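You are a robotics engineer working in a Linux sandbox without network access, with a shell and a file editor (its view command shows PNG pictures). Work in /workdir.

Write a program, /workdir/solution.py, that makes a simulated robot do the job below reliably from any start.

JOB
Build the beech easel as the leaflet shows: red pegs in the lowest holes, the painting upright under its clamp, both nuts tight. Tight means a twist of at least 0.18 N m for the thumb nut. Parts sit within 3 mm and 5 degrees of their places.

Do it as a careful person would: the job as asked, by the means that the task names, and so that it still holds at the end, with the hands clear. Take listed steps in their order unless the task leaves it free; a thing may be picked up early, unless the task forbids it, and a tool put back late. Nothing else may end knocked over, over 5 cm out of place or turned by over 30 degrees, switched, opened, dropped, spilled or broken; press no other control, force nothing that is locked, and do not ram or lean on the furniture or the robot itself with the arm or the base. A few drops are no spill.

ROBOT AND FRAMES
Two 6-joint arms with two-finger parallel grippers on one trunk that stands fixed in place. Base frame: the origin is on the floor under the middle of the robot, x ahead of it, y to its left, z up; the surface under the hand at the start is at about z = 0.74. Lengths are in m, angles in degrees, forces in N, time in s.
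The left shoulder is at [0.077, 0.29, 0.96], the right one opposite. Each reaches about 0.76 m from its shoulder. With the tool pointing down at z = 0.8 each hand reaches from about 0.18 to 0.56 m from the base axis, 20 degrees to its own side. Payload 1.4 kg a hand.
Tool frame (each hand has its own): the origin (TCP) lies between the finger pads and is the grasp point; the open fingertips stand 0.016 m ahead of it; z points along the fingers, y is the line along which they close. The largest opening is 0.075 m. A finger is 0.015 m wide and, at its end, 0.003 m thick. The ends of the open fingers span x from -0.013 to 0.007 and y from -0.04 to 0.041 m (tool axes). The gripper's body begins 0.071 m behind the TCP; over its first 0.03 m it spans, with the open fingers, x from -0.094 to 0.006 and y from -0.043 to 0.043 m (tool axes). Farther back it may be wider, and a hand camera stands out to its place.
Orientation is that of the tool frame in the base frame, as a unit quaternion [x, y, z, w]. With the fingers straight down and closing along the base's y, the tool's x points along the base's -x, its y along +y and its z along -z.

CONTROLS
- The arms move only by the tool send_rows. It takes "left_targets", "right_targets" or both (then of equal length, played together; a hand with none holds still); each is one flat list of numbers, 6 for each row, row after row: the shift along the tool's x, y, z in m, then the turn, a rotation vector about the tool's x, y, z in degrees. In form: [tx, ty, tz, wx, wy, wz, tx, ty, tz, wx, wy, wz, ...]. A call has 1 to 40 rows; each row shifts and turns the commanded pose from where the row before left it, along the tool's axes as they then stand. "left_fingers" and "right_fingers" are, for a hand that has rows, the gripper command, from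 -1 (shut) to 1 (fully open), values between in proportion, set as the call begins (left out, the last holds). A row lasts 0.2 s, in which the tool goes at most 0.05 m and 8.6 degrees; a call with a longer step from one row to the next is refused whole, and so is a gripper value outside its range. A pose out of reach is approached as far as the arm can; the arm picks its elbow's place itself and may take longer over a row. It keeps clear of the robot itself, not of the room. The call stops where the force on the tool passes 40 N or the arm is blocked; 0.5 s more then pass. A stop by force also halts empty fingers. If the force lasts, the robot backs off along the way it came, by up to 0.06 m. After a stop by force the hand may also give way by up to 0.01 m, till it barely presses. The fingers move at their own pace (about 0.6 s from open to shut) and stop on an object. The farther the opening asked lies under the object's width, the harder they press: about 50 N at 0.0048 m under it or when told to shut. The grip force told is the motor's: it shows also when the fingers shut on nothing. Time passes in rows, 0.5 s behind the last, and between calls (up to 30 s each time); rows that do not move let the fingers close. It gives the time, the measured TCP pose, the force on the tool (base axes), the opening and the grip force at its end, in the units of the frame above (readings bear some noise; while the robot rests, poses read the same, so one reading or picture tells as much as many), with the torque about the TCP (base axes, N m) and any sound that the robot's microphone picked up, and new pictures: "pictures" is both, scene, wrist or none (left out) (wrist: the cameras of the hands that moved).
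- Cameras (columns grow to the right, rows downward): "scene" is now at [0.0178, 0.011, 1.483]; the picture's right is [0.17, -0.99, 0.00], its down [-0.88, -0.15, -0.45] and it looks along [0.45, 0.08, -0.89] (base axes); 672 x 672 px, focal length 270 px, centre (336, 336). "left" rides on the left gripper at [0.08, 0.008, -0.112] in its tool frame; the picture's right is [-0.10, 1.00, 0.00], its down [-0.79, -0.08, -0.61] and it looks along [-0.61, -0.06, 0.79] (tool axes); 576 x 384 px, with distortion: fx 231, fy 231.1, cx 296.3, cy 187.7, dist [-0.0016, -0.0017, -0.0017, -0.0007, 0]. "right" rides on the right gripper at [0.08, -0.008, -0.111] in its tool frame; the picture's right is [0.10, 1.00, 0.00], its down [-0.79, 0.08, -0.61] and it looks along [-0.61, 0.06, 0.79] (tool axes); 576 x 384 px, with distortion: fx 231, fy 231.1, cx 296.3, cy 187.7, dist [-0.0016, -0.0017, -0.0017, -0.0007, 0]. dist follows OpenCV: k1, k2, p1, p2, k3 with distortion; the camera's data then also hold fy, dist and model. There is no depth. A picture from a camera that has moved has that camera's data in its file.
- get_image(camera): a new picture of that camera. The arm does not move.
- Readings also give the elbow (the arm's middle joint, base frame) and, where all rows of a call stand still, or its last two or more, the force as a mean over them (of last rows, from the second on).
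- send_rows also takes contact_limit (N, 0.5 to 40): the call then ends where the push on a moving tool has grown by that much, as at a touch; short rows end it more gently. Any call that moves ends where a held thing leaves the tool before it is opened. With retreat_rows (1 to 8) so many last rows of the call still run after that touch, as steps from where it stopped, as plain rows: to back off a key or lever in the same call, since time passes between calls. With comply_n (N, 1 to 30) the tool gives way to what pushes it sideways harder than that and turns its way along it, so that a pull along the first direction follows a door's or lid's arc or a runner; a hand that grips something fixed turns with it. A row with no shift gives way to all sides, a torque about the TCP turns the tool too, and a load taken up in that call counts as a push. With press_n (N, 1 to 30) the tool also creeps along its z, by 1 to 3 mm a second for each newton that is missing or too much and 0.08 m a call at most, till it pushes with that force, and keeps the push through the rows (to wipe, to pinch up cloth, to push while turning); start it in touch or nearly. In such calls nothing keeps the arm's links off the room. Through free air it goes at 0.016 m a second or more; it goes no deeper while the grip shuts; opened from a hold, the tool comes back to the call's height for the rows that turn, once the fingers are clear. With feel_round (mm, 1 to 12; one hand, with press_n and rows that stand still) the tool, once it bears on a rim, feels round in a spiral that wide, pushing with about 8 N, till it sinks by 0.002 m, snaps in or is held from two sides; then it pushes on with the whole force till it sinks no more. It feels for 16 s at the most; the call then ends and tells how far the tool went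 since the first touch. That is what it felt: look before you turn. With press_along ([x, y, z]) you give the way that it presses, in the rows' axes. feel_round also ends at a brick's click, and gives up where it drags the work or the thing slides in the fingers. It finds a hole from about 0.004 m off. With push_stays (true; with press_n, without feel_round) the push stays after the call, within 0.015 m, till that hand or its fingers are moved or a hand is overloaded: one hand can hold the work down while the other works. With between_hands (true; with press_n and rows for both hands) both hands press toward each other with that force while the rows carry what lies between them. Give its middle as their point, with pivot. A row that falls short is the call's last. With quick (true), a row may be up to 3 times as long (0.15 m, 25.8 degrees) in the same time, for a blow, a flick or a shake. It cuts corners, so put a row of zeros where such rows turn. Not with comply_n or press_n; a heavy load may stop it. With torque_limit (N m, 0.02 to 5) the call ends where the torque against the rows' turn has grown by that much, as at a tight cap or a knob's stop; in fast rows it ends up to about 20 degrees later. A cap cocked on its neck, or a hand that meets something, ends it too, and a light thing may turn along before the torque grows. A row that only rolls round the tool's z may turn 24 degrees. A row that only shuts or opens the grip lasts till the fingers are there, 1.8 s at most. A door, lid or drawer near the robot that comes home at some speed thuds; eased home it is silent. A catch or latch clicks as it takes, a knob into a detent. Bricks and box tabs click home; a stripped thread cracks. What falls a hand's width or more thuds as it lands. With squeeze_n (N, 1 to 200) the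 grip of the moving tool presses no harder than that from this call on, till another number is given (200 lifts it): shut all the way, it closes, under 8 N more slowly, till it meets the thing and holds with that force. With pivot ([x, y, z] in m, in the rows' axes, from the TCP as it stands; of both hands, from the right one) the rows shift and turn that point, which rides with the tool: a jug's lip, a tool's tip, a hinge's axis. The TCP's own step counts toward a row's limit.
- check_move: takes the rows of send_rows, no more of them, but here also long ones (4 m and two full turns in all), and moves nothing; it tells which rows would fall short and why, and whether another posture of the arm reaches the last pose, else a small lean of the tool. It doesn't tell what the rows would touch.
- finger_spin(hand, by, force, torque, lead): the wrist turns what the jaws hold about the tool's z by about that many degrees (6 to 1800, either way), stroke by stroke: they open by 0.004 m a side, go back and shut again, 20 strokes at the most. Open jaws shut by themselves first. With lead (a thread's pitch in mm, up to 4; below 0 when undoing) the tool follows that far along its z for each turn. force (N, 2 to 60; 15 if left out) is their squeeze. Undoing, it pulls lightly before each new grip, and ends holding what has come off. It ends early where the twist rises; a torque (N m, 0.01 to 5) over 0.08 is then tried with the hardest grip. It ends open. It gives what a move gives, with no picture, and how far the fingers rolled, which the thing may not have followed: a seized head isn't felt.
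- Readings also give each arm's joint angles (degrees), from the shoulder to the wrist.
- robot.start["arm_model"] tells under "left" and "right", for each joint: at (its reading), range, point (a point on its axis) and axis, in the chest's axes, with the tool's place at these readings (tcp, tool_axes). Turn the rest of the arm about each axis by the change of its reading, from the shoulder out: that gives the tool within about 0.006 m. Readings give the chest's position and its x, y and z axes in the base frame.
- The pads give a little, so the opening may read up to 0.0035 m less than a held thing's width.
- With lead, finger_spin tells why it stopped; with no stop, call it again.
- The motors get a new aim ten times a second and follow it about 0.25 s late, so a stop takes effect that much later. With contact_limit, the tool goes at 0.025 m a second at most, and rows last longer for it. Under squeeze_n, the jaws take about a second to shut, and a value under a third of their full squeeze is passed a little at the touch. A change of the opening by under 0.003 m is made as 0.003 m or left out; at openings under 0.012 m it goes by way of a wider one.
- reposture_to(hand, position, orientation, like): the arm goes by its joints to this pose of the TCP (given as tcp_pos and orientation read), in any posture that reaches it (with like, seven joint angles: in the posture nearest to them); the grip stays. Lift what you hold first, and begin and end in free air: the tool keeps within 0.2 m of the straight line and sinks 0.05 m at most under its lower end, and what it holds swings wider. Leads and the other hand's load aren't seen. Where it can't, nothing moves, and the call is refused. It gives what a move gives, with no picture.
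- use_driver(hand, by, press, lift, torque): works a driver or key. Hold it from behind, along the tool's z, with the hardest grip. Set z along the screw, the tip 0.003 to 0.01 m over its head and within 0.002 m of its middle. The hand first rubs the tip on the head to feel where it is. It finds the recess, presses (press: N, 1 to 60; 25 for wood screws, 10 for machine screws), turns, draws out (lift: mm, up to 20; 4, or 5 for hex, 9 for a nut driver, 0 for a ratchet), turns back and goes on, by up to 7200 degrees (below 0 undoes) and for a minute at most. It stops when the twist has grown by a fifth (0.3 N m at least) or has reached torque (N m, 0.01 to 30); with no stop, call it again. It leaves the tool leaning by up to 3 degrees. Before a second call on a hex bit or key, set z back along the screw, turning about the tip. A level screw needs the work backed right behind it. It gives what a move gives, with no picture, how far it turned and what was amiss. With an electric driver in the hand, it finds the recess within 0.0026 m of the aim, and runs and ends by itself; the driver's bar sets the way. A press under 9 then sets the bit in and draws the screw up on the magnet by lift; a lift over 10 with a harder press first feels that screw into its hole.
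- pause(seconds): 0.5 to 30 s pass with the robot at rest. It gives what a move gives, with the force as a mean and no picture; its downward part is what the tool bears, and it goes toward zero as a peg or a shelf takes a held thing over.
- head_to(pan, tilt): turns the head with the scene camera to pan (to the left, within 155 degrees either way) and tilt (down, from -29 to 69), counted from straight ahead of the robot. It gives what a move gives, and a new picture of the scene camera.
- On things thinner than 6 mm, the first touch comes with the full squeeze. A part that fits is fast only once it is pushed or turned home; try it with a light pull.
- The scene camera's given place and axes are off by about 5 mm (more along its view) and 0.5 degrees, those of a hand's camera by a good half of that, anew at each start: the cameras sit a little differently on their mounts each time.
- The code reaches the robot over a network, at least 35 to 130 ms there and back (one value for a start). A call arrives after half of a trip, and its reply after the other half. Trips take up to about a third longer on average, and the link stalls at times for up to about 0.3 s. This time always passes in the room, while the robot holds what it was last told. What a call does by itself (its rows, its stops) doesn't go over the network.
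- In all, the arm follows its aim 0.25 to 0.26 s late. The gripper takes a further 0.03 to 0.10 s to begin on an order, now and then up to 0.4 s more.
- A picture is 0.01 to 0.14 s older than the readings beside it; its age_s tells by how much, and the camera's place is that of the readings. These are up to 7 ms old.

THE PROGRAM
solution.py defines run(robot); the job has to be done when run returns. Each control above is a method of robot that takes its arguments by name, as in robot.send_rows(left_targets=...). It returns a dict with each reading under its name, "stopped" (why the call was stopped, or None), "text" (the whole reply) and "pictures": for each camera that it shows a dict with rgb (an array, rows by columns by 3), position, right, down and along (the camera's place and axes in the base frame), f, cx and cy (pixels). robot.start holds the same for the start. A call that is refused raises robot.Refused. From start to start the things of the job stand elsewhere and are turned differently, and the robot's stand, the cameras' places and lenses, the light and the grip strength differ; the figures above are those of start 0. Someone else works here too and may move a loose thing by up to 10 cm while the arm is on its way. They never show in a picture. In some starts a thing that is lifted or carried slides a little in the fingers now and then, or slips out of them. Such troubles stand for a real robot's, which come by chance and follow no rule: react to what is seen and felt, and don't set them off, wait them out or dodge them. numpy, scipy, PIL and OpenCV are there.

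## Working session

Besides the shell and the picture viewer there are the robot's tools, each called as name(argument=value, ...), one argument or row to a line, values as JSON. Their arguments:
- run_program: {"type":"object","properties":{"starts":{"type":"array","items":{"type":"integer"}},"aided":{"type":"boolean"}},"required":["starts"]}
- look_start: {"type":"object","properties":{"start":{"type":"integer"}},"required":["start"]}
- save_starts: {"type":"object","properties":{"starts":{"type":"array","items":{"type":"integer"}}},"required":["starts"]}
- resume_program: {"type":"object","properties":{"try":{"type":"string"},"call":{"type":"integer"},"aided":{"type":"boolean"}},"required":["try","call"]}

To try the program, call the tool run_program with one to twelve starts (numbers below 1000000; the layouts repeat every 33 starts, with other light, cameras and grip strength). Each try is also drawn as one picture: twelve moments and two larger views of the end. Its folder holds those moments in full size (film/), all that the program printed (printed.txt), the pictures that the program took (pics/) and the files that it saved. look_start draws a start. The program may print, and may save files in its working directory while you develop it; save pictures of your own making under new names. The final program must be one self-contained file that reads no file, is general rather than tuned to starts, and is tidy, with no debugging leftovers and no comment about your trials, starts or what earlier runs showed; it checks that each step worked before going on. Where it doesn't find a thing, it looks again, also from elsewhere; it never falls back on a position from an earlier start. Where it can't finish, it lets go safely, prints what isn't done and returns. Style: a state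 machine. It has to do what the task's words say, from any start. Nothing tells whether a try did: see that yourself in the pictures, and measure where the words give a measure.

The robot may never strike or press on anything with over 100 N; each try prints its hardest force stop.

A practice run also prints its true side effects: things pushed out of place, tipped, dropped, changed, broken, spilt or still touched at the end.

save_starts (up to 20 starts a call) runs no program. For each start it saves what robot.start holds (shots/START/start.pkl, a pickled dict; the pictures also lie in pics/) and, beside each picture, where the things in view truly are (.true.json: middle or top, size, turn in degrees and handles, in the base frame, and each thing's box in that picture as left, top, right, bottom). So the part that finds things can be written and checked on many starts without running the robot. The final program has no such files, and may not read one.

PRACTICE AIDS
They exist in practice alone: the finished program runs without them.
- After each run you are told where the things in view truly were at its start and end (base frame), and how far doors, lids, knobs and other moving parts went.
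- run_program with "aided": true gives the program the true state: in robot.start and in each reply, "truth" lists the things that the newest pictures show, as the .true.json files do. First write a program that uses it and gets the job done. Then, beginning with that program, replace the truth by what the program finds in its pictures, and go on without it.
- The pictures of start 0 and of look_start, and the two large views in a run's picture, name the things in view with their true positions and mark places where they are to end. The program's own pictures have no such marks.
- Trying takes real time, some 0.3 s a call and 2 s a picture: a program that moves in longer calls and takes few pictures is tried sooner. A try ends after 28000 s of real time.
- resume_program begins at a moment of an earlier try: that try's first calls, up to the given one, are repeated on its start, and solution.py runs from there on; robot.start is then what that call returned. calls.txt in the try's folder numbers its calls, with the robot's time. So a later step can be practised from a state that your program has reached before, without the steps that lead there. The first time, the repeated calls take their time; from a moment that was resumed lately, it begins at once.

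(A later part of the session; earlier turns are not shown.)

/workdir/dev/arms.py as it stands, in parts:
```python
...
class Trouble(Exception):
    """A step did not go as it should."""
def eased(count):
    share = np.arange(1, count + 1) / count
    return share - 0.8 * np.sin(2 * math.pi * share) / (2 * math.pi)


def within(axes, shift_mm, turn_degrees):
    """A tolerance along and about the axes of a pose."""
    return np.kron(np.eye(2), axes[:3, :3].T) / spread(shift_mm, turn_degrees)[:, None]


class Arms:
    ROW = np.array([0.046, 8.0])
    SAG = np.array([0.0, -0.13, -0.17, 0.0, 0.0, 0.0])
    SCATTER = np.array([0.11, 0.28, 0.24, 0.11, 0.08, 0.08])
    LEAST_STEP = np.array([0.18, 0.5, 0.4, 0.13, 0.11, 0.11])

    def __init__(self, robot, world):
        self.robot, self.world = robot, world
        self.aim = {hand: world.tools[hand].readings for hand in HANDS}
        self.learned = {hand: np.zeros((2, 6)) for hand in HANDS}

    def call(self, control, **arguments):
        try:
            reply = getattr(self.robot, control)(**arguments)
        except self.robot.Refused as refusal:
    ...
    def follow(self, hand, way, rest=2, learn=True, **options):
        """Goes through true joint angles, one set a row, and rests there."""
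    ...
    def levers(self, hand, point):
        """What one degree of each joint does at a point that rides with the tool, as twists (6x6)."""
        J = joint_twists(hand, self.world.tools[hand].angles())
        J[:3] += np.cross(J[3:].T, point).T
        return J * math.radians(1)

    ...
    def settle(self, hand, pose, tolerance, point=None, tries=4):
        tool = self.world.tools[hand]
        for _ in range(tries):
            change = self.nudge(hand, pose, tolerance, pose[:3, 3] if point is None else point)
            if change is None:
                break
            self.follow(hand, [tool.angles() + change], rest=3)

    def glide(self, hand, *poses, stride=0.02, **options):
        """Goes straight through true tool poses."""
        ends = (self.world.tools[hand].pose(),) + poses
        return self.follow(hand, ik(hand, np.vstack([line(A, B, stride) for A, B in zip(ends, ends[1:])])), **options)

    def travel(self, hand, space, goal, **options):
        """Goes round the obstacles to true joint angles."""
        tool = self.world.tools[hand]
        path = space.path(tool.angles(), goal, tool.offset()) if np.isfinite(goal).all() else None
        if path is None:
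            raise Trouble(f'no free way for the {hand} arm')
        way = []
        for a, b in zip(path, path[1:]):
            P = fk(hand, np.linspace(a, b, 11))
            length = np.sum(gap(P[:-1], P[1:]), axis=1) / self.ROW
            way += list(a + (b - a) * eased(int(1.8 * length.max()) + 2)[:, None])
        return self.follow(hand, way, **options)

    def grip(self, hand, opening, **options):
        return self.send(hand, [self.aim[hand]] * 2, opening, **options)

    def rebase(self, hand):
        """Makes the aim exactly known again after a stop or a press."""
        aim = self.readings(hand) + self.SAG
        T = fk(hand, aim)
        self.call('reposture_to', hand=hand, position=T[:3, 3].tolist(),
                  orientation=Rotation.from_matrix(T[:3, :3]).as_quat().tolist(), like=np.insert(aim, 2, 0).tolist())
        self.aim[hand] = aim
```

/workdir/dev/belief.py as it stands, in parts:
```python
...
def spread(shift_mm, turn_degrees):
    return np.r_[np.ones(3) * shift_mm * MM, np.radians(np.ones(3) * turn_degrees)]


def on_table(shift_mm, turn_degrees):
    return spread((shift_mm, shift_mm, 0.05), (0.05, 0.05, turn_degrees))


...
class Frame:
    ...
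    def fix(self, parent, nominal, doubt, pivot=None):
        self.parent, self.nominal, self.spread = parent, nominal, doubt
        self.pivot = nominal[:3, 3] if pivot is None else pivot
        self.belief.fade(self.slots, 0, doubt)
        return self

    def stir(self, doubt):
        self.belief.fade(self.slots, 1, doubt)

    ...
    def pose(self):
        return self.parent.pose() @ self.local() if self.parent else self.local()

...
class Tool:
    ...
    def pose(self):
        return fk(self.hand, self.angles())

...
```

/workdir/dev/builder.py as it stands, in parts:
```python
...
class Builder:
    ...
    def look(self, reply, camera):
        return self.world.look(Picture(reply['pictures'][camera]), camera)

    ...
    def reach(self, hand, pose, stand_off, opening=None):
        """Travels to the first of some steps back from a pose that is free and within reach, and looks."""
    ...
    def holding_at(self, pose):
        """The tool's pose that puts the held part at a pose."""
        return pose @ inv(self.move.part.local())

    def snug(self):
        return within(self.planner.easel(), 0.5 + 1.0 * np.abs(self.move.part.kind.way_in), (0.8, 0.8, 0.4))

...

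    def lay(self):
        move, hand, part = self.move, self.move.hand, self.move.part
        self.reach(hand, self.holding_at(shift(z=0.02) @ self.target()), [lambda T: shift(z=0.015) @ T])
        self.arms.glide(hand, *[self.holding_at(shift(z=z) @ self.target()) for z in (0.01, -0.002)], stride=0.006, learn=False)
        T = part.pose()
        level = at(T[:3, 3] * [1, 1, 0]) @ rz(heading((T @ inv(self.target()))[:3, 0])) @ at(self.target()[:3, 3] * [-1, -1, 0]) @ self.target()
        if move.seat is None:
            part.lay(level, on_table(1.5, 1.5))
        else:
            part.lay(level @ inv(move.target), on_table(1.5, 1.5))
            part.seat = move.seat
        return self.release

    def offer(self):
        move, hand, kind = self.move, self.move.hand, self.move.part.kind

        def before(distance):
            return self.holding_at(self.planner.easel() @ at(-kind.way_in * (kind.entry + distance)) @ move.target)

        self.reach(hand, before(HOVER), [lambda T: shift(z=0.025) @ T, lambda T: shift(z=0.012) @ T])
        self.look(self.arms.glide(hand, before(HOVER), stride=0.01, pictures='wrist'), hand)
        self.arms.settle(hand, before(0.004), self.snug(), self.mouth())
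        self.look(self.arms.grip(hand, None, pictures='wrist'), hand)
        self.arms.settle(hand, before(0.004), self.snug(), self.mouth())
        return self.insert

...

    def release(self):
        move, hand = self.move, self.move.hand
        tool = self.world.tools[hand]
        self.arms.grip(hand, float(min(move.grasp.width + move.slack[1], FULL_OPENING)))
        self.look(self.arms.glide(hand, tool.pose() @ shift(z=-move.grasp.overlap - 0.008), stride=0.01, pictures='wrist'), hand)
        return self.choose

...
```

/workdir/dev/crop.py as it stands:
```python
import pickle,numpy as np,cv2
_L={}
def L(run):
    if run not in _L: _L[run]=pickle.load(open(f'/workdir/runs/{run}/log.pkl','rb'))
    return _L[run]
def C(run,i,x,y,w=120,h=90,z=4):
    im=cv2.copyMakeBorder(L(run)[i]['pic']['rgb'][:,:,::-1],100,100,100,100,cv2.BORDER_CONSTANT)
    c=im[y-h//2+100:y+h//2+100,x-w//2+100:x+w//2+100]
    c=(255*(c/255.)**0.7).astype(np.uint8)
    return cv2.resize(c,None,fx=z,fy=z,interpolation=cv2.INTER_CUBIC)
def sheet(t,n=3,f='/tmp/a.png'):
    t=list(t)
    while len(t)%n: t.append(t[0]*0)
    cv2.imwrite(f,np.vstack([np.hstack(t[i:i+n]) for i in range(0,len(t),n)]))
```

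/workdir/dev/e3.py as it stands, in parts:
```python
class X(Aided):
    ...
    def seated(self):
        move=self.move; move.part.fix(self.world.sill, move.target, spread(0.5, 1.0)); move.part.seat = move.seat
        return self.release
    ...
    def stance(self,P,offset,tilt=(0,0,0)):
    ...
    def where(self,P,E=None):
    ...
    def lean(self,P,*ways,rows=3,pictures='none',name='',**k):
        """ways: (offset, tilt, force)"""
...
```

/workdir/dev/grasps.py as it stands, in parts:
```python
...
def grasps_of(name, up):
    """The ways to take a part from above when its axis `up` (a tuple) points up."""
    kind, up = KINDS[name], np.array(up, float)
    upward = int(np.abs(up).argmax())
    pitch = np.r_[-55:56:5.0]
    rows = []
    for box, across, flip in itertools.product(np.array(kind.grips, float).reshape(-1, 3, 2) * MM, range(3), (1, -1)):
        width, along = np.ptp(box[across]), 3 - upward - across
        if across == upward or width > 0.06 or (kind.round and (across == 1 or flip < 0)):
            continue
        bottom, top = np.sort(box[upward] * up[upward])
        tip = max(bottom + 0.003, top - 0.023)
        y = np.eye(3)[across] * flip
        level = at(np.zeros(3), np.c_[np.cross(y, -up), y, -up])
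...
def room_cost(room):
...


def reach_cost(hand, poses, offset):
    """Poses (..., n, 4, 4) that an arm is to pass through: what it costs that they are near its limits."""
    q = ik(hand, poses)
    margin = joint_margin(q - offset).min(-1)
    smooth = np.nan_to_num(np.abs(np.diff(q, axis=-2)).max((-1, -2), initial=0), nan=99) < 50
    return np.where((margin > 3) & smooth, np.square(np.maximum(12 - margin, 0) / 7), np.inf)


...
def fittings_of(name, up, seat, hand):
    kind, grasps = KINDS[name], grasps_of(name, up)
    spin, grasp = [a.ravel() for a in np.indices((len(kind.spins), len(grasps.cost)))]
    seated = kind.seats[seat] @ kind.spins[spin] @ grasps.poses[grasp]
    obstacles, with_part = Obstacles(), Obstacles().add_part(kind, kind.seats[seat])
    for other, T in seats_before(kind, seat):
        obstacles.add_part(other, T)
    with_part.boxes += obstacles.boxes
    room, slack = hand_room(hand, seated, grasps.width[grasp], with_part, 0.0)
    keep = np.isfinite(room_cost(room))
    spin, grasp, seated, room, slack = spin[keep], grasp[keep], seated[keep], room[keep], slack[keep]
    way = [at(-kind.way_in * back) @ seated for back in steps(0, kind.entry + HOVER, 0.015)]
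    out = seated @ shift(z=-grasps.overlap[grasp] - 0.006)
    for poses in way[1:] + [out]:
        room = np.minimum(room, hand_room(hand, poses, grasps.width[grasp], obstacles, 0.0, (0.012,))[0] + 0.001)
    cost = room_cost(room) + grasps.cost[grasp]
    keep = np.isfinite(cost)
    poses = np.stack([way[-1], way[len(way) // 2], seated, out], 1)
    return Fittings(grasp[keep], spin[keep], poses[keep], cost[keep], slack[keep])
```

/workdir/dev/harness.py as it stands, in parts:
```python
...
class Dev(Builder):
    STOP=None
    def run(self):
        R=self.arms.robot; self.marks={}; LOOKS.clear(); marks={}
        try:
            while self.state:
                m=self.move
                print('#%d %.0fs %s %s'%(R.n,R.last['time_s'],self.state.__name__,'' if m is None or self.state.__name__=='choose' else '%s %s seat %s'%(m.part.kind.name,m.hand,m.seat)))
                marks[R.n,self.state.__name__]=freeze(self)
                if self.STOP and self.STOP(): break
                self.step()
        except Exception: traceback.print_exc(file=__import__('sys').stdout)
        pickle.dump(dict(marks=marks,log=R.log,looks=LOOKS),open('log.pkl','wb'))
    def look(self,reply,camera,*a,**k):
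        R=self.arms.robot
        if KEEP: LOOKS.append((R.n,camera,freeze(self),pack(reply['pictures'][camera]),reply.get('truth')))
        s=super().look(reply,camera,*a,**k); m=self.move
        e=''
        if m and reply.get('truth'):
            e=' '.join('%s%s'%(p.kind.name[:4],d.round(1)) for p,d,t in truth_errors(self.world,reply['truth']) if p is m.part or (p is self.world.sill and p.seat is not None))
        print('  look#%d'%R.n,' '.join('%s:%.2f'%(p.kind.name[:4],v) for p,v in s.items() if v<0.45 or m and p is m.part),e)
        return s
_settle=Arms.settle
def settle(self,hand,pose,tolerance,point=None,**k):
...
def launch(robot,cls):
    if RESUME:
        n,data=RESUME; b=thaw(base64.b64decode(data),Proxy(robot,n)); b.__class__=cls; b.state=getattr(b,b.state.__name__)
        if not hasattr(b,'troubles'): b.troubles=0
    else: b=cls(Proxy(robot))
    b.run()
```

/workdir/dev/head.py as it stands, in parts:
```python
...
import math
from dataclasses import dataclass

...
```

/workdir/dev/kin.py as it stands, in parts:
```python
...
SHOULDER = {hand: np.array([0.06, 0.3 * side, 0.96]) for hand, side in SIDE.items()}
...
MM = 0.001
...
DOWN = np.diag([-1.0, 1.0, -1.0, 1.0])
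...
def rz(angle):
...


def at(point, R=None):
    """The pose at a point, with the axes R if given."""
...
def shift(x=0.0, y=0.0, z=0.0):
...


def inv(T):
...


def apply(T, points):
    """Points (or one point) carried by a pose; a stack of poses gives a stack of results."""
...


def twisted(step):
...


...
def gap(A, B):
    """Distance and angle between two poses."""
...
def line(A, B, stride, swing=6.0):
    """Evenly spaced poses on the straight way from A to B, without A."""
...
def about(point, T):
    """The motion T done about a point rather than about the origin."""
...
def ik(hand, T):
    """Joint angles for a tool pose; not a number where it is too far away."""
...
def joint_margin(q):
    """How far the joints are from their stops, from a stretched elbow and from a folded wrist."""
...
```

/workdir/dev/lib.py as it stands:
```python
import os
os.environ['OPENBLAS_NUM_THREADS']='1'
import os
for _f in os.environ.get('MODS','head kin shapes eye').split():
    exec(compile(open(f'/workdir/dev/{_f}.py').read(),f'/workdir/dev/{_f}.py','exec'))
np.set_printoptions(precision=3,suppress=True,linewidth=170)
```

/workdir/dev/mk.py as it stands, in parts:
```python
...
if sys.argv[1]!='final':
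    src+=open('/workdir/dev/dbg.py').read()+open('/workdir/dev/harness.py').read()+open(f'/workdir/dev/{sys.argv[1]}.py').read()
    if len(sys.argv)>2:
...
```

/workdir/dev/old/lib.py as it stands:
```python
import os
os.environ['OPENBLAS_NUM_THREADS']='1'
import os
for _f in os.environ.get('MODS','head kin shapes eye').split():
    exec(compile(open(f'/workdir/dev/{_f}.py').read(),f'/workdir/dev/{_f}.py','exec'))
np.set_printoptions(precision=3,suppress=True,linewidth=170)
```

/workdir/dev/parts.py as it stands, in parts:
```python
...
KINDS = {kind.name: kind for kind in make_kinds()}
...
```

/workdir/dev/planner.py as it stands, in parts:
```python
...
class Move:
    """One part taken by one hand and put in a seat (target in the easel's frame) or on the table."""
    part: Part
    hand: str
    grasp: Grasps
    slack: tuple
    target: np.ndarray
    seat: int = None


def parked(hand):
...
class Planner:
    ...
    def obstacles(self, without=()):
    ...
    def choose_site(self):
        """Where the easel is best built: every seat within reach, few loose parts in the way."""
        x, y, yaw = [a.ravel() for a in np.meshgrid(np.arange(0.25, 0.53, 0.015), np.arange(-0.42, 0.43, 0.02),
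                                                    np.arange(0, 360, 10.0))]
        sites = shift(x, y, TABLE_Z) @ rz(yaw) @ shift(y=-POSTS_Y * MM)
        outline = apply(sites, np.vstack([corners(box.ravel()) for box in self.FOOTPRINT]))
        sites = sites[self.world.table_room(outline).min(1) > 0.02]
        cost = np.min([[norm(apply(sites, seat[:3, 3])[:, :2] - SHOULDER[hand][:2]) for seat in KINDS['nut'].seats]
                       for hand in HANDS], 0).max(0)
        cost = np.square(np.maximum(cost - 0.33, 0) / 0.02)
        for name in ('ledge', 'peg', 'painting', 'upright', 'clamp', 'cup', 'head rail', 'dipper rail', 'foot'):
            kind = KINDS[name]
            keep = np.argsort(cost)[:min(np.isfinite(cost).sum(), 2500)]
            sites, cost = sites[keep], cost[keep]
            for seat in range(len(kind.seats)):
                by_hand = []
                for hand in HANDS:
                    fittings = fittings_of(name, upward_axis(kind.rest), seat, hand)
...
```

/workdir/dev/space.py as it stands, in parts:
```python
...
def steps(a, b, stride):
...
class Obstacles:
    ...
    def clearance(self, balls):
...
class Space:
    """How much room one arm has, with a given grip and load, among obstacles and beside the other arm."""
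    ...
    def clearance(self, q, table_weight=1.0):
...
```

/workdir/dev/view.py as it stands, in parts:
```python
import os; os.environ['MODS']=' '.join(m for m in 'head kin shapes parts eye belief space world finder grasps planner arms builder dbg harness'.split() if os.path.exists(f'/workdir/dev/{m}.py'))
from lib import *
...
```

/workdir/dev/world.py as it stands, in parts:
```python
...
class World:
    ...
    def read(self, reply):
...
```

```bash
cd /workdir/dev; sed -n 18,32p planner.py; cat > routes.py <<'E'


# ---------------------------------------------------------------- ways into the seats
# A tight joint is entered tilted: one corner is dipped in beside its place, slid to the wall and righted there.
# Offsets from the seat are in mm, tilts are rotation vectors and pushes are in N, all in the easel's axes.

@dataclass
class Step:
    """One move of a route. With `below`, the part must then be so deep; `held` are the axes that now guide it."""
    offset: np.ndarray
    tilt: np.ndarray = (0, 0, 0)
    push: np.ndarray = (0, 0, 0)
    below: float = None
    held: np.ndarray = (0, 0, 0)


@dataclass
class Route:
    """The corner that leads, from the seat's origin, and the steps. The first step is in free air."""
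    corner: np.ndarray
    steps: list


def hook(kind, toward, tilt, push, offset=np.zeros(3), lean=np.zeros(3)):
    way, rim, toward = kind.way_in, kind.entry / MM, np.array(toward, float)
    tilt, push = np.cross(toward * tilt, way), toward * push + 0.7 * way
    return [Step(offset - 3 * toward - way * (rim + 4), lean + tilt),
            Step(offset - 3 * toward - way * (rim - 3), lean + tilt, 0.7 * way),
            Step(offset + toward - way * (rim - 4), lean + tilt, push),
            Step(offset + toward - way * (rim - 8), lean + 0.2 * tilt, push, rim - 3.5, np.abs(toward))]


def home(kind, push=2.0):
    return [Step(np.zeros(3), push=push * kind.way_in, below=2.0, held=1 - np.abs(kind.way_in))]


def foot_route(kind, side):
    pitch = np.array([-9.0, 0, 0])
    return Route((12 * side, 38.7, 0), hook(kind, (side, 0, 0), 8, 1.2, np.array([0, 5, 0]), pitch) + [
        Step((0, 5, 16), pitch), Step((0, -1, 16), pitch, (0, -0.8, 0)),
        Step((0, -1, 9), push=(0, -0.8, 0), below=12.5, held=(1, 1, 0))] + home(kind))


def rail_route(kind, side, end):
    def sweep(x, roll, push):
        return Step((x * end, 0, 9), (0, roll * end, 0), (push * end, 0, -1.0))

    return Route((0, 8 * side, 0), hook(kind, (0, side, 0), 12, 1.8, np.array([-4 * end, 0, 0])) + [
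        sweep(-4, 2, 0), sweep(2, 2, 1.2), sweep(2, 0, 1.2), sweep(-2, 0, -1.2),
        Step((0, 0, 4), push=(0, 0, -1), below=8, held=(1, 1, 0))] + home(kind))


def straight_route(kind, aside):
    way, rim = kind.way_in, kind.entry / MM
    return Route(kind.mouth / MM, [Step(aside - way * (rim + 4)),
                                   Step(aside - way * max(rim - 8, 0), push=way, below=rim - 4)] + home(kind))


@functools.cache
def routes_of(name):
    kind, signs = KINDS[name], list(itertools.product((1, -1), repeat=2))
    if name == 'foot':
        return [foot_route(kind, side) for side in (1, -1)]
    if name == 'dipper rail':
        return [rail_route(kind, *sign) for sign in signs]
    if name == 'upright':
        return [Route((6 * x, 9 * y, -21), hook(kind, (x, y, 0), np.array([8, 6, 0]), 1.3) + home(kind)) for x, y in signs]
    if name == 'peg':
        return [Route((3.7 * x, 22, 3.7 * z), hook(kind, (x, 0, z), 15, 1.3) + home(kind))
                for x, z in ((0, 1), (1, 0), (-1, 0), (0, -1))]
    return [straight_route(kind, np.array([x, y, 0.0])) for x, y in [(0, 0)] + [(1.2 * x, 1.2 * y) for x, y in signs]]
E
python3 - <<'E'
import re
s=open('/workdir/dev/mk.py').read().replace('finder grasps planner','finder grasps routes planner'); open('/workdir/dev/mk.py','w').write(s)
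s=open('/workdir/dev/view.py').read().replace('finder grasps planner','finder grasps routes planner'); open('/workdir/dev/view.py','w').write(s)
s=open('/workdir/dev/arms.py').read()
s=s.replace('''    LEAST_STEP = np.array([0.18, 0.5, 0.4, 0.13, 0.11, 0.11])
''','''    LEAST_STEP = np.array([0.18, 0.5, 0.4, 0.13, 0.11, 0.11])
    STIFFNESS = np.array([50.0, 60.0, 80.0, 20.0, 10.0, 10.0])
''')
s=s.replace('''    def travel(self''','''    def lean(self, hand, pose, point, force, **options):
        """Goes straight to a pose and on by as much as it takes to push with a force at a point."""
        tool = self.world.tools[hand]
        beyond = self.levers(hand, point)[:3].T @ force / self.STIFFNESS * math.degrees(1) ** 2
        way = ik(hand, line(tool.pose(), pose, min(max(gap(tool.pose(), pose)[0] / 4, 0.001), 0.005), 1.0))
        return self.follow(hand, way + beyond * eased(len(way))[:, None], learn=False, **options)

    def travel(self''')
open('/workdir/dev/arms.py','w').write(s)
s=open('/workdir/dev/builder.py').read()
a=s.index('    def offer(self):'); b=s.index('    def release(self):')
s=s[:a]+'''    def stance(self, step, easel):
        """The tool's pose for a step of the route."""
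        corner = self.move.part.kind.seats[self.move.seat][:3, 3] + np.array(self.route.corner) * MM
        tilt = about(corner, twisted(np.r_[0, 0, 0, np.radians(step.tilt)]))
        return self.holding_at(easel @ at(np.array(step.offset) * MM) @ tilt @ self.move.target)

    def corner(self):
        """Where the route's leading corner is."""
        seat = self.move.part.kind.seats[self.move.seat]
        return apply(self.move.part.pose() @ inv(self.move.target) @ seat, np.array(self.route.corner) * MM)

    def corner_offset(self, easel):
        return (apply(inv(easel @ self.move.part.kind.seats[self.move.seat]), self.corner())) / MM - self.route.corner

    def offer(self):
        """Chooses a route that the arm can follow and brings the part to its beginning."""
        move, hand, kind = self.move, self.move.hand, self.move.part.kind
        tool, easel, costs = self.world.tools[hand], self.planner.easel(), []
        space = Space(hand, self.world.opening[hand], self.planner.obstacles())
        for k, self.route in enumerate(routes_of(kind.name)):
            poses = np.array([self.stance(step, easel) for step in self.route.steps])
            cost = reach_cost(hand, poses, tool.offset())
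            if np.isfinite(cost):
                cost += room_cost(space.clearance(ik(hand, poses)).min() + 0.003)
            costs.append(min(cost, 50) + 3 * move.tried.count(k))
        move.tried.append(int(np.argmin(costs)))
        self.route = routes_of(kind.name)[move.tried[-1]]
        first = self.stance(self.route.steps[0], easel)
        back = [at(-easel[:3, :3] @ kind.way_in * distance) for distance in (0.025, 0.012, 0.004)]
        if len(move.tried) == 1:
            self.reach(hand, first, [lambda T, step=step: step @ T for step in back])
        return self.align

    def align(self):
        hand, kind, first = self.move.hand, self.move.part.kind, self.route.steps[0]
        self.arms.rebase(hand)
        easel = self.planner.easel()
        above = at(-easel[:3, :3] @ kind.way_in * 0.004) @ self.stance(first, easel)
        self.look(self.arms.glide(hand, above, stride=0.01, pictures='wrist'), hand)
        easel = self.planner.easel()
        self.arms.settle(hand, self.stance(first, easel), within(easel, 0.7 + 1.3 * np.abs(kind.way_in), (1.5, 1.5, 0.7)),
                         self.corner())
        return self.insert

    def insert(self):
        move, hand, part = self.move, self.move.hand, self.move.part
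        easel = self.planner.easel()
        for step in self.route.steps[1:]:
            self.arms.lean(hand, self.stance(step, easel), self.corner(), easel[:3, :3] @ step.push)
            offset = self.corner_offset(easel)
            self.note(step, easel)
            if step.below is not None and -offset @ part.kind.way_in > step.below:
                return self.withdraw
            easel = easel @ at(offset * step.held * MM)
        self.world.sill.stir(on_table(4, 2))
        self.look(self.arms.grip(hand, None, pictures='wrist'), hand)
        self.note(step, self.planner.easel())
        if -self.corner_offset(self.planner.easel()) @ part.kind.way_in > 2.5:
            return self.withdraw
        part.fix(self.world.sill, move.target, spread(0.4, 0.8))
        part.seat = move.seat
        return self.release

    def note(self, step, easel):
        pass

    def withdraw(self):
        hand, kind, easel = self.move.hand, self.move.part.kind, self.planner.easel()
        rise = kind.entry + 0.01 + self.corner_offset(easel) @ kind.way_in * MM
        self.arms.glide(hand, at(-easel[:3, :3] @ kind.way_in * rise) @ self.world.tools[hand].pose(), stride=0.004, learn=False)
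        self.world.sill.stir(on_table(4, 2))
        self.look(self.arms.grip(hand, None, pictures='wrist'), hand)
        if len(self.move.tried) >= 6:
            raise Trouble(f'the {kind.name} does not go in')
        return self.offer

'''+s[b:]
a=s.index('    def snug(self):'); b=s.index('    def lay(self):')
s=s[:a]+s[b:]
open('/workdir/dev/builder.py','w').write(s)
s=open('/workdir/dev/planner.py').read()
s=s.replace('''    seat: int = None
''','''    seat: int = None
    tried: list = field(default_factory=list)
''')
open('/workdir/dev/planner.py','w').write(s)
s=open('/workdir/dev/head.py').read().replace('import dataclass','import dataclass, field'); open('/workdir/dev/head.py','w').write(s)
s=open('/workdir/dev/grasps.py').read()
s=s.replace('''    pitch = np.r_[-55:56:5.0]
''','''    pitch = np.r_[-55:56:5.0]
''')
s=s.replace('''    keep = np.isfinite(room_cost(room))
    spin, grasp, seated''','''    keep = np.isfinite(room_cost(room)) & ((seated[:, 2, 2] < -0.999) | (name != 'nut'))
    spin, grasp, seated''')
s=s.replace('''    return np.where((margin > 3) & smooth, np.square(np.maximum(12 - margin, 0) / 7), np.inf)''','''    stretch = np.square(np.maximum(62 - q[..., 2].min(-1), 0) / 18)
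    return np.where((margin > 3) & smooth, np.square(np.maximum(12 - margin, 0) / 7) + stretch, np.inf)''')
open('/workdir/dev/grasps.py','w').write(s)
s=open('/workdir/dev/harness.py').read()
s=s.replace('''_settle=Arms.settle''','''    def note(self,step,easel):
        m=self.move; R=self.arms.robot; t=np.degrees(Rotation.from_matrix((inv(easel)@m.part.pose()@inv(m.target))[:3,:3]).as_rotvec())
        f=lambda v:' '.join('%.1f'%x for x in v)
        print('   #%d r%d aim'%(R.n,m.tried[-1]),f(step.offset),'/',f(step.tilt),' at',f(self.corner_offset(easel)),'/',f(t),' F',f(easel[:3,:3].T@R.last[m.hand+'_wrist_force']))
_settle=Arms.settle''')
s=s.replace("if not hasattr(b,'troubles'): b.troubles=0","b.troubles=0\n        if b.move and not hasattr(b.move,'tried'): b.move.tried=[]")
open('/workdir/dev/harness.py','w').write(s)
E
cat > e1.py <<'E'
class E(Aided):
    def STOP(self): return self.move and self.move.part.kind.name=='nut' and self.state.__name__=='insert'
def run(robot): launch(robot,E)
E
cd ..; python3 dev/mk.py e1; cd dev; timeout 500 python3 t_plan.py 0 | tail -32
```

```text
def whole_arm(hand, q):
    frames = link_frames(hand, q)
    return np.vstack([carried(frames[-1], hand_balls(hand, FULL_OPENING)[::5]), arm_balls(frames)])


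def best_few(cost, count, within=3.0):
    """Some of the cheap options, the cheapest first."""
    order = np.argsort(cost)[:(cost < cost.min(initial=1e6) + within).sum()]
    return order[np.unique((np.linspace(0, 1, count) ** 2 * (len(order) - 1)).astype(int))] if len(order) else order


class Planner:
    FOOTPRINT = np.array([[[-100, 100], [-14, 14], [0, 60]], [[-85, 85], [-123, 30], [0, 60]],
0 site [0.3  0.16] 180.0 5s 31 (upri l), (peg r), (peg l), (head l), sill r, foot l, (foot r), foot l, dipp l, upri l, (upri l), upri l, peg r, (peg r), peg l, (ledg r), ledg r, (pain l), pain l, clam r, head l, (nut r), nut l, (nut r), (nut l), (nut l), (nut l), (nut l), (nut l), (nut l), (nut l)[ 0.37 -0.  ][ 0.3  -0.28]
```

```bash
cd /workdir/dev; cat > /tmp/t.py <<'E'
from view import *
for z in (0.992,1.01):
  for r in np.arange(0.18,0.46,0.02):
    yaw=np.arange(-180,180,5.)
    T=at(SHOULDER['left']*[1,1,0])@rz(-30)@shift(r,0,z)@rz(yaw)@DOWN
    q=ik('left',T); m=joint_margin(q)
    ok=m>3
    print(z,'r %.2f'%r,'yaws ok',ok.sum()*5,(yaw[ok].min(),yaw[ok].max()) if ok.any() else '', q[36].round(0))
E
python3 -c "exec(open('/tmp/t.py').read())"
```

```text
0.992 r 0.18 yaws ok 255 (np.float64(-125.0), np.float64(125.0)) [ 30. -10. 111.  79.  90.  -0.]
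0.992 r 0.20 yaws ok 255 (np.float64(-125.0), np.float64(125.0)) [ 30.  -6. 108.  78.  90.  -0.]
0.992 r 0.22 yaws ok 255 (np.float64(-125.0), np.float64(125.0)) [ 30.  -2. 104.  78.  90.  -0.]
0.992 r 0.24 yaws ok 245 (np.float64(-120.0), np.float64(120.0)) [30.  3. 99. 78. 90. -0.]
0.992 r 0.26 yaws ok 245 (np.float64(-120.0), np.float64(120.0)) [30.  7. 94. 79. 90. -0.]
0.992 r 0.28 yaws ok 245 (np.float64(-120.0), np.float64(120.0)) [30. 11. 89. 79. 90. -0.]
0.992 r 0.30 yaws ok 245 (np.float64(-120.0), np.float64(120.0)) [30. 16. 84. 80. 90. -0.]
0.992 r 0.32 yaws ok 245 (np.float64(-120.0), np.float64(120.0)) [30. 21. 77. 82. 90. -0.]
0.992 r 0.34 yaws ok 245 (np.float64(-120.0), np.float64(120.0)) [30. 26. 70. 84. 90. -0.]
0.992 r 0.36 yaws ok 150 (np.float64(-120.0), np.float64(120.0)) [30. 31. 62. 87. 90. -0.]
0.992 r 0.38 yaws ok 90 (np.float64(-120.0), np.float64(120.0)) [30. 37. 52. 90. 90. -0.]
0.992 r 0.40 yaws ok 40 (np.float64(-120.0), np.float64(120.0)) [30. 45. 39. 96. 90. -0.]
0.992 r 0.42 yaws ok 0  [30. nan nan nan 90. -0.]
0.992 r 0.44 yaws ok 0  [30. nan nan nan 90. -0.]
0.992 r 0.46 yaws ok 0  [30. nan nan nan 90. -0.]
1.01 r 0.18 yaws ok 165 (np.float64(-80.0), np.float64(80.0)) [ 30. -10. 107.  83.  90.  -0.]
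1.01 r 0.20 yaws ok 215 (np.float64(-105.0), np.float64(105.0)) [ 30.  -6. 103.  83.  90.  -0.]
1.01 r 0.22 yaws ok 255 (np.float64(-125.0), np.float64(125.0)) [30. -1. 99. 82. 90. -0.]
1.01 r 0.24 yaws ok 245 (np.float64(-120.0), np.float64(120.0)) [30.  3. 95. 82. 90. -0.]
1.01 r 0.26 yaws ok 245 (np.float64(-120.0), np.float64(120.0)) [30.  7. 90. 83. 90. -0.]
1.01 r 0.28 yaws ok 245 (np.float64(-120.0), np.float64(120.0)) [30. 12. 85. 83. 90. -0.]
1.01 r 0.30 yaws ok 245 (np.float64(-120.0), np.float64(120.0)) [30. 16. 79. 85. 90. -0.]
1.01 r 0.32 yaws ok 140 (np.float64(-120.0), np.float64(120.0)) [30. 21. 72. 86. 90. -0.]
1.01 r 0.34 yaws ok 80 (np.float64(-120.0), np.float64(120.0)) [30. 26. 65. 89. 90. -0.]
1.01 r 0.36 yaws ok 30 (np.float64(-120.0), np.float64(120.0)) [30. 32. 56. 92. 90. -0.]
1.01 r 0.38 yaws ok 0  [30. 39. 45. 96. 90. -0.]
1.01 r 0.40 yaws ok 0  [ 30.  50.  25. 105.  90.  -0.]
1.01 r 0.42 yaws ok 0  [30. nan nan nan 90. -0.]
1.01 r 0.44 yaws ok 0  [30. nan nan nan 90. -0.]
1.01 r 0.46 yaws ok 0  [30. nan nan nan 90. -0.]
```

```bash
cd /workdir/dev; sed -i "s/((seated\[:, 2, 2\] < -0.999) | (name != 'nut'))/((seated[:, 2, 2] < -0.93) | (name != 'nut'))/" grasps.py; sed -i 's/np.maximum(cost - 0.33, 0) \/ 0.02/np.maximum(cost - 0.3, 0) \/ 0.02/' planner.py;  timeout 500 python3 t_plan.py 0 | tail -32; cd ..; python3 dev/mk.py e1
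```

```text
0 site [0.3  0.18] 180.0 5s 27 (upri l), (upri l), (peg r), (peg l), (head l), sill r, foot l, (foot r), foot l, dipp l, upri l, upri l, peg l, (peg r), peg r, (ledg r), ledg r, (pain l), pain l, clam r, head l, (nut r), nut l, (nut r), nut l, (cup r), cup l
```

run_program(
  starts=[0],
  aided=true,
)

```text
start 0: the program did not end by itself; ended at 13818 s after 4377 calls; force stops 1, the hardest at 48 N; side effects: none; picture: runs/025_start0/film.png
truly, at the start (base frame, m): easel sill middle [0.465, -0.088, 0.754], turned 79.0 degrees; easel foot middle [0.364, 0.382, 0.754], turned -140.0 degrees; easel foot middle [0.373, -0.097, 0.754], turned -171.0 degrees; dipper rail middle [0.264, -0.058, 0.754], turned -69.0 degrees; dipper cup middle [0.3, -0.282, 0.757], turned -91.0 degrees; easel upright middle [0.495, 0.245, 0.752], turned -91.0 degrees; ledge peg middle [0.3, 0.157, 0.748], turned -100.0 degrees; easel upright middle [0.496, 0.285, 0.752], turned -90.0 degrees; ledge peg middle [0.343, 0.198, 0.748], turned -107.0 degrees; easel ledge middle [0.613, -0.152, 0.751], turned 174.0 degrees; small canvas painting middle [0.595, 0.383, 0.79], turned -51.0 degrees; canvas clamp middle [0.425, -0.281, 0.751], turned -1.0 degrees; head rail middle [0.471, 0.126, 0.746], turned 130.0 degrees; thumb nut middle [0.552, -0.073, 0.749], turned -55.0 degrees; thumb nut middle [0.545, -0.253, 0.749], turned -137.0 degrees
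truly, at the end (base frame, m): easel sill middle [0.307, 0.179, 0.754], turned 86.0 degrees; easel foot middle [0.353, 0.115, 0.769], turned 72.0 degrees; easel foot middle [0.359, 0.233, 0.764], turned 90.0 degrees; dipper rail middle [0.435, 0.159, 0.769], turned 84.0 degrees; dipper cup middle [0.3, -0.282, 0.757], turned -91.0 degrees; easel upright middle [0.419, 0.417, 0.752], turned 30.0 degrees; ledge peg middle [0.396, 0.02, 0.748], turned -140.0 degrees; easel upright middle [0.493, 0.42, 0.752], turned 30.0 degrees; ledge peg middle [0.319, 0.019, 0.748], turned 120.0 degrees; easel ledge middle [0.613, -0.152, 0.751], turned 174.0 degrees; small canvas painting middle [0.595, 0.383, 0.79], turned -51.0 degrees; canvas clamp middle [0.425, -0.281, 0.751], turned -1.0 degrees; head rail middle [0.54, 0.197, 0.746], turned -80.0 degrees; thumb nut middle [0.552, -0.073, 0.749], turned -55.0 degrees; thumb nut middle [0.545, -0.253, 0.749], turned -137.0 degrees; leaflet middle [0.819, 0.03, 0.873], turned -90.0 degrees
t at 48 N
  look#4367 foot:0.30 dipp:0.21 sill[4.3 0.7 1.7] dipp[0. 0. 0.]
#4367 13781s search dipper rail left seat None
#4367 13781s choose 
#4367 13781s approach dipper rail left seat None
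  #4368 stops so far: 1, the hardest at 48 N
  look#4368 foot:0.29 dipp:0.20 sill[4.3 0.7 1.7] dipp[0. 0. 0.]
#4368 13784s search dipper rail left seat None
#4368 13784s choose 
#4368 13784s approach dipper rail left seat None
  #4369 stops so far: 1, the hardest at 48 N
  look#4369 foot:0.29 dipp:0.20 sill[4.3 0.7 1.7] dipp[ 0.  0. -0.]
#4369 13788s search dipper rail left seat None
#4369 13788s choose 
#4369 13788s approach dipper rail left seat None
  #4370 stops so far: 1, the hardest at 48 N
  look#4370 foot:0.29 dipp:0.21 peg:0.41 sill[4.1 0.5 1.7] dipp[0. 0. 0.]
#4370 13791s search dipper rail left seat None
#4370 13791s choose 
#4370 13791s approach dipper rail left seat None
  #4371 stops so far: 1, the hardest at 48 N
  look#4371 foot:0.29 dipp:0.20 peg:0.44 sill[4.2 0.5 1.7] dipp[0. 0. 0.]
#4371 13795s search dipper rail left seat None
#4371 13795s choose 
#4371 13795s approach dipper rail left seat None
  #4372 stops so far: 1, the hardest at 48 N
  look#4372 foot:0.29 dipp:0.20 peg:0.43 sill[4.3 0.7 1.8] dipp[ 0.  0. -0.]
#4372 13798s search dipper rail left seat None
#4372 13798s choose 
#4372 13798s approach dipper rail left seat None
  #4373 stops so far: 1, the hardest at 48 N
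  look#4373 foot:0.29 dipp:0.21 peg:0.44 sill[4.1 0.4 1.8] dipp[ 0. -0.  0.]
#4373 13802s search dipper rail left seat None
#4373 13802s choose 
#4373 13802s approach dipper rail left seat None
  #4374 stops so far: 1, the hardest at 48 N
  look#4374 foot:0.29 dipp:0.19 peg:0.45 sill[4.1 0.4 1.8] dipp[0. 0. 0.]
#4374 13805s search dipper rail left seat None
#4374 13805s choose 
#4374 13805s approach dipper rail left seat None
  #4375 stops so far: 1, the hardest at 48 N
  look#4375 foot:0.29 dipp:0.20 peg:0.43 sill[4.3 0.6 1.8] dipp[-0. -0. -0.]
#4375 13808s search dipper rail left seat None
#4375 13808s choose 
#4375 13808s approach dipper rail left seat None
  #4376 stops so far: 1, the hardest at 48 N
  look#4376 foot:0.29 dipp:0.18 peg:0.45 sill[4.3 0.7 1.8] dipp[-0. -0.  0.]
#4376 13812s search dipper rail left seat None
#4376 13812s choose 
#4376 13812s approach dipper rail left seat None
  #4377 stops so far: 1, the hardest at 48 N
  look#4377 foot:0.29 dipp:0.17 peg:0.44 sill[4.3 0.7 1.8] dipp[0. 0. 0.]
#4377 13818s search dipper rail left seat None
#4377 13818s choose
```

```bash
cd /workdir; ls runs/025_start0 | head; du -sh runs/025_start0; df -h . | tail -1; grep -n "" runs/025_start0/printed.txt | sed -n 1,5p; wc -l runs/025_start0/printed.txt
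```

```text
calls.txt
film
film.png
pics
printed.txt
solution.py
1.4G	runs/025_start0
/dev/vda        252G  3.3G   78G   5% /
1:#0 0s survey 
2:  look#5  
3:site [0.3  0.18] 180.0
4:#5 14s choose 
5:#5 14s approach upright left seat None
20514 runs/025_start0/printed.txt
```

```bash
cd /workdir; python3 - <<'E'
s=open('/workdir/dev/harness.py').read()
s=s.replace("                if self.STOP and self.STOP(): break\n","                if self.STOP and self.STOP(): break\n                if R.n-n0>self.MAXCALLS or time.time()-t0>self.MAXTIME or len(marks)>600: print('CAP'); break\n")
s=s.replace("R=self.arms.robot; self.marks={};","R=self.arms.robot; n0,t0=R.n,time.time(); self.marks={};")
s=s.replace("    STOP=None\n","    STOP=None; MAXCALLS=600; MAXTIME=900\n")
open('/workdir/dev/harness.py','w').write(s)
E
grep -n "sill right seat" runs/025_start0/printed.txt | head -2; awk '/sill right seat/{f=1} f' runs/025_start0/printed.txt | cut -c1-190 | grep -v -E "^#.*(choose|take|release|approach)" | head -120; cd runs/025_start0/pics; ls | awk -F_ '$1+0>330' | xargs rm -f
```

```text
60:#60 210s approach sill right seat 0
63:#62 221s take sill right seat 0
  look#61 sill:0.96 sill[ 1.1 -1.8 -0. ]
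  look#62 sill:0.95 sill[ 1.1 -1.9 -0. ]
  settle 1.4 [ 0.5  0.9  0.9 -0.1  0.2 -0.2]
  look#65 sill:0.92 sill[ 1.7 -1.1 -0.1]
#65 226s lay sill right seat 0
  look#66 sill:0.84 foot:0.01 pain:0.30 sill[ 0.7 -1.3  2.1]
  look#69 sill:0.92 foot:0.04 pain:0.30 sill[ 1.1 -0.4  0. ]
  look#72 foot:0.00 pain:0.44 sill[ 2.3 -0.1 -0. ] foot[ 47.2 -85.6   0. ]
#72 255s search foot left seat 0
  look#73 foot:0.94 sill[ 2.1 -0.2 -0. ] foot[5.  0.1 0. ]
  look#74 foot:0.89 sill[ 2.1 -0.1 -0. ] foot[ 5.1 -0.1  0. ]
  settle 2.6 1.3 [-0.2 -0.8 -0.7 -0.  -0.8 -0.1]
  look#78 foot:0.91 sill[ 2.1 -0.2 -0. ] foot[ 5.1 -0.3  0.1]
#78 268s offer foot left seat 0
  look#79 foot:0.81 pain:0.44 sill[2.6 0.1 0. ] foot[ 1.6 -0.3  0.1]
#79 276s align foot left seat 0
  look#81 foot:0.73 sill[2.6 0.2 0. ] foot[1.8 0.5 0. ]
  settle 5.3 1.6 [-0.9 -0.2 -1.3  0.2  0.2  0.1]
#82 283s insert foot left seat 0
   #83 r0 aim -3.0 5.0 25.0 / -9.0 8.0 0.0  at -1.8 5.5 25.4 / -8.6 7.6 0.1  F 0.0 0.8 2.6
   #84 r0 aim 1.0 5.0 24.0 / -9.0 8.0 0.0  at 0.6 4.1 24.7 / -8.8 8.0 0.4  F -0.7 -0.7 2.3
   #85 r0 aim 1.0 5.0 20.0 / -9.0 1.6 0.0  at 7.7 6.1 17.0 / -8.3 0.7 0.1  F -1.3 -1.0 0.5
   #86 r0 aim 0.0 5.0 16.0 / -9.0 0.0 0.0  at -0.1 6.1 17.0 / -8.5 0.3 0.1  F -1.2 -1.2 1.0
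   #87 r0 aim 0.0 -1.0 16.0 / -9.0 0.0 0.0  at 0.2 -0.9 17.5 / -9.0 -0.0 -0.4  F -0.3 0.8 1.4
   #88 r0 aim 0.0 -1.0 9.0 / 0.0 0.0 0.0  at 0.9 0.5 14.2 / 0.6 0.2 0.0  F 0.2 0.4 3.5
#88 296s withdraw foot left seat 0
  look#90 foot:0.87 sill[2.1 1.2 0. ] foot[ 2.6 -0.1  0.4]
#90 299s offer foot left seat 0
#90 299s align foot left seat 0
  look#92 foot:0.86 pain:0.31 sill[2.3 1.2 0.1] foot[1.9 0.  0.3]
  settle 5.7 1.8 [-0.6 -0.8  1.2 -0.2  0.7  0.3]
#93 305s insert foot left seat 0
   #94 r1 aim 3.0 5.0 25.0 / -9.0 -8.0 0.0  at 3.4 6.3 25.3 / -8.6 -8.1 -0.3  F -0.7 0.3 1.9
   #95 r1 aim -1.0 5.0 24.0 / -9.0 -8.0 0.0  at -5.2 6.3 22.9 / -8.6 -7.2 -0.0  F -1.4 -1.5 0.0
   #96 r1 aim -1.0 5.0 20.0 / -9.0 -1.6 0.0  at -4.9 6.7 18.5 / -8.5 -0.8 -0.1  F 0.2 0.1 -0.8
   #97 r1 aim 0.0 5.0 16.0 / -9.0 0.0 0.0  at 0.2 5.5 16.2 / -8.8 -0.1 -0.1  F -1.1 -0.4 -1.3
   #98 r1 aim 0.0 -1.0 16.0 / -9.0 0.0 0.0  at 0.2 -5.0 16.1 / -9.6 -0.1 0.3  F -0.5 0.4 -1.2
   #99 r1 aim 0.0 -1.0 9.0 / 0.0 0.0 0.0  at 0.1 -6.5 8.6 / -1.1 0.5 0.3  F 1.3 0.7 -0.3
   #100 r1 aim 0.0 0.0 0.0 / 0.0 0.0 0.0  at 1.7 1.4 -0.1 / -0.0 -0.4 -0.0  F -0.3 0.1 2.9
  look#101 foot:0.80 sill[2.4 1.1 0.1] foot[2.  0.1 0.3]
   #101 r1 aim 0.0 0.0 0.0 / 0.0 0.0 0.0  at 0.1 0.3 0.2 / -0.1 -0.5 -0.5  F 0.0 0.6 2.2
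  look#103 foot:0.91 sill[2.4 1.1 0.1] foot[ 2.1 -0.   0.2]
  look#106 foot:0.95 pain:0.40 sill[2.4 1.  0.1] foot[ 1.  -1.6 -0. ]
  look#107 foot:0.92 upri:0.43 sill[2.4 1.  0.1] foot[ 1.  -1.6 -0. ]
  settle 1.0 [ 0.7  0.5 -0.6  0.1 -0.1  0.1]
  look#110 foot:0.89 sill[2.4 1.  0.1] foot[ 1.5 -1.   0.6]
#110 353s lay foot right seat None
  look#112 foot:0.91 sill[2.4 0.9 0.1] foot[ 0.9 -0.9  0.1]
  look#115 foot:0.94 sill[2.4 0.9 0.1] foot[ 1.4 -1.  -0. ]
  look#117 foot:0.94 sill[2.5 1.  0.1] foot[ 1.5 -1.  -0. ]
  look#118 foot:0.95 sill[2.5 1.  0.1] foot[ 1.5 -1.   0. ]
  settle 2.5 0.6 [-0.3  0.4 -0.  -0.3  0.1  0.2]
  look#122 foot:0.92 sill[2.5 1.  0.1] foot[ 1.1 -0.9  0.3]
#122 396s offer foot left seat 1
  look#123 foot:0.80 pain:0.36 sill[2.7 0.9 0.1] foot[3.5 1.  0.2]
#123 402s align foot left seat 1
  look#125 foot:0.85 pain:0.36 sill[2.7 0.9 0.1] foot[3.4 0.8 0.2]
  settle 5.0 1.4 [ 0.6 -0.2 -1.2  0.  -0.3  0.1]
#126 408s insert foot left seat 1
   #127 r0 aim -3.0 5.0 25.0 / -9.0 8.0 0.0  at -1.5 9.0 24.2 / -8.4 7.8 0.0  F 0.9 3.0 2.0
   #128 r0 aim 1.0 5.0 24.0 / -9.0 8.0 0.0  at 6.1 7.2 21.2 / -8.5 6.9 -0.0  F 0.1 -0.4 -0.6
   #129 r0 aim 1.0 5.0 20.0 / -9.0 1.6 0.0  at 7.7 8.2 16.5 / -8.5 0.4 0.3  F -0.7 1.2 -0.9
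   #130 r0 aim 0.0 5.0 16.0 / -9.0 0.0 0.0  at -0.0 6.0 14.8 / -8.8 0.1 0.1  F 0.2 -0.6 -0.3
   #131 r0 aim 0.0 -1.0 16.0 / -9.0 0.0 0.0  at 0.1 -4.0 15.5 / -9.4 -0.2 -0.1  F -0.3 0.3 -0.9
   #132 r0 aim 0.0 -1.0 9.0 / 0.0 0.0 0.0  at -0.4 -3.9 12.4 / -0.5 0.2 -0.2  F 0.5 1.5 3.1
   #133 r0 aim 0.0 0.0 0.0 / 0.0 0.0 0.0  at 0.2 -1.4 10.0 / -0.6 0.1 -0.1  F -0.2 4.6 11.5
#133 424s withdraw foot left seat 1
  look#135 foot:0.83 pain:0.35 sill[2.5 1.  0.1] foot[ 4.3  1.1 -0.4]
#135 428s offer foot left seat 1
#135 428s align foot left seat 1
  look#137 foot:0.86 pain:0.28 sill[2.5 0.8 0. ] foot[4.3 0.9 0.5]
  settle 7.6 2.8 0.8 [-0.3  0.2  0.7 -0.1 -0.1 -0.2]
#139 436s insert foot left seat 1
   #140 r1 aim 3.0 5.0 25.0 / -9.0 -8.0 0.0  at 3.8 6.5 24.8 / -8.6 -8.1 0.0  F -0.3 -0.4 1.7
   #141 r1 aim -1.0 5.0 24.0 / -9.0 -8.0 0.0  at -4.7 7.1 22.7 / -8.5 -7.1 -0.4  F -0.7 0.1 -1.0
   #142 r1 aim -1.0 5.0 20.0 / -9.0 -1.6 0.0  at -6.2 6.8 18.6 / -8.5 -0.5 -0.4  F 0.0 -0.9 -0.5
   #143 r1 aim 0.0 5.0 16.0 / -9.0 0.0 0.0  at 0.8 6.5 14.6 / -8.8 0.1 -0.0  F 0.5 0.6 -0.9
   #144 r1 aim 0.0 -1.0 16.0 / -9.0 0.0 0.0  at 0.5 -4.2 16.0 / -9.5 -0.1 0.4  F -0.6 0.1 -1.3
   #145 r1 aim 0.0 -1.0 9.0 / 0.0 0.0 0.0  at -0.0 -4.5 9.6 / -1.0 0.1 0.0  F -1.1 1.7 -1.0
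   #146 r1 aim 0.0 0.0 0.0 / 0.0 0.0 0.0  at 0.7 3.2 -0.7 / 0.3 -0.3 -0.0  F -0.9 1.9 4.7
  look#147 foot:0.84 pain:0.18 sill[3.4 1.  0. ] foot[ 3.6  0.3 -0. ]
   #147 r1 aim 0.0 0.0 0.0 / 0.0 0.0 0.0  at 0.6 0.1 -0.0 / 0.3 -0.3 -0.5  F -0.3 1.9 2.4
  look#149 foot:0.94 pain:0.30 sill[3.5 0.9 0. ] foot[ 3.6  0.2 -0.1]
  look#151 dipp:0.77 cup:0.43 sill[3.6 0.9 0. ] dipp[ 1.3 -0.4  0.1]
  look#152 dipp:0.75 sill[3.7 0.9 0. ] dipp[ 1.3 -0.4  0.1]
  settle 2.7 1.6 [ 0.1  0.6  1.1 -0.1 -0.8  0.2]
  look#156 dipp:0.58 sill[3.7 0.9 0. ] dipp[1.4 0.8 2.5]
#156 477s offer dipper rail left seat 0
  look#158 dipp:0.64 pain:0.24 sill[3.7 0.9 0. ] dipp[ 4.3 -0.5  0.8]
#158 488s align dipper rail left seat 0
  look#160 dipp:0.63 pain:0.17 sill[3.7 0.9 0. ] dipp[ 4.3 -0.6  0.5]
  settle 2.6 2.2 2.3 1.4 [-0.5 -0.9 -0.8 -0.1 -0.3 -0.2]
#163 498s insert dipper rail left seat 0
   #164 r0 aim -4.0 -3.0 21.5 / -12.0 0.0 0.0  at -2.2 -0.6 20.2 / -11.5 -0.1 0.3  F 0.0 1.8 -0.5
   #165 r0 aim -4.0 1.0 20.5 / -12.0 0.0 0.0  at -3.2 0.5 18.1 / -11.9 0.0 -0.1  F 0.3 -2.8 1.1
   #166 r0 aim -4.0 1.0 16.5 / -2.4 0.0 0.0  at -5.5 7.2 11.3 / -1.4 -0.1 -0.5  F -0.0 -0.3 -0.9
   #167 r0 aim -4.0 0.0 9.0 / 0.0 2.0 0.0  at -4.7 -0.5 12.6 / -0.4 1.5 -0.2  F -0.4 -0.7 3.4
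   #168 r0 aim 2.0 0.0 9.0 / 0.0 2.0 0.0  at 6.1 -2.6 10.6 / -0.5 0.8 0.6  F -0.7 1.4 2.3
   #169 r0 aim 2.0 0.0 9.0 / 0.0 0.0 0.0  at 4.8 -2.5 9.9 / -0.4 -0.1 0.3  F 0.2 1.2 1.2
   #170 r0 aim -2.0 0.0 9.0 / 0.0 0.0 0.0  at -3.8 -1.3 9.9 / -0.2 0.2 -0.7  F -0.1 -0.5 1.1
   #171 r0 aim 0.0 0.0 4.0 / 0.0 0.0 0.0  at -1.3 -3.1 8.6 / -0.6 0.0 -0.0  F 0.3 1.6 4.8
#171 514s withdraw dipper rail left seat 0
  look#173 foot:0.01 dipp:0.65 pain:0.28 sill[ 2.2 -0.3 -0. ] dipp[ 3.9 -0.   0.8]
#173 518s offer dipper rail left seat 0
#173 518s align dipper rail left seat 0
  look#175 foot:0.01 dipp:0.61 pain:0.24 sill[ 9.1  1.8 -0. ] dipp[3.7 0.  0.4]
  settle 10.9 1.6 [-0.1 -1.  -1.2 -0.2 -0.3  0.2]
#176 526s insert dipper rail left seat 0
   #177 r1 aim 4.0 -3.0 21.5 / -12.0 0.0 0.0  at 5.3 -1.0 21.7 / -11.5 -0.1 -0.0  F 0.2 0.3 1.9
   #178 r1 aim 4.0 1.0 20.5 / -12.0 0.0 0.0  at 3.8 1.5 19.9 / -11.5 0.2 0.2  F -0.2 -1.5 1.6
   #179 r1 aim 4.0 1.0 16.5 / -2.4 0.0 0.0  at 3.2 -0.3 17.6 / -2.7 0.4 -0.1  F 0.4 1.0 2.6
   #180 r1 aim 4.0 0.0 9.0 / 0.0 -2.0 0.0  at 1.2 -5.3 16.0 / -1.0 -1.2 -0.1  F -0.0 -0.6 4.1
   #181 r1 aim -2.0 0.0 9.0 / 0.0 -2.0 0.0  at -4.4 -4.7 14.7 / -0.9 -0.9 -0.6  F 1.7 1.4 2.8
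   #182 r1 aim -2.0 0.0 9.0 / 0.0 0.0 0.0  at -5.0 -4.9 13.3 / -0.9 0.4 -0.6  F 1.1 -0.2 3.3
   #183 r1 aim 2.0 0.0 9.0 / 0.0 0.0 0.0  at 0.3 -6.0 13.0 / -0.8 0.1 -0.0  F -0.8 0.3 2.6
   #184 r1 aim 0.0 0.0 4.0 / 0.0 0.0 0.0  at -2.1 -5.9 11.3 / -1.1 0.5 -0.3  F 0.3 1.0 4.7
#184 543s withdraw dipper rail left seat 0
  look#186 dipp:0.63 pain:0.22 sill[ 7.4  1.8 -1. ] dipp[ 3.6 -0.4  0.8]
#186 546s offer dipper rail left seat 0
#186 546s align dipper rail left seat 0
```

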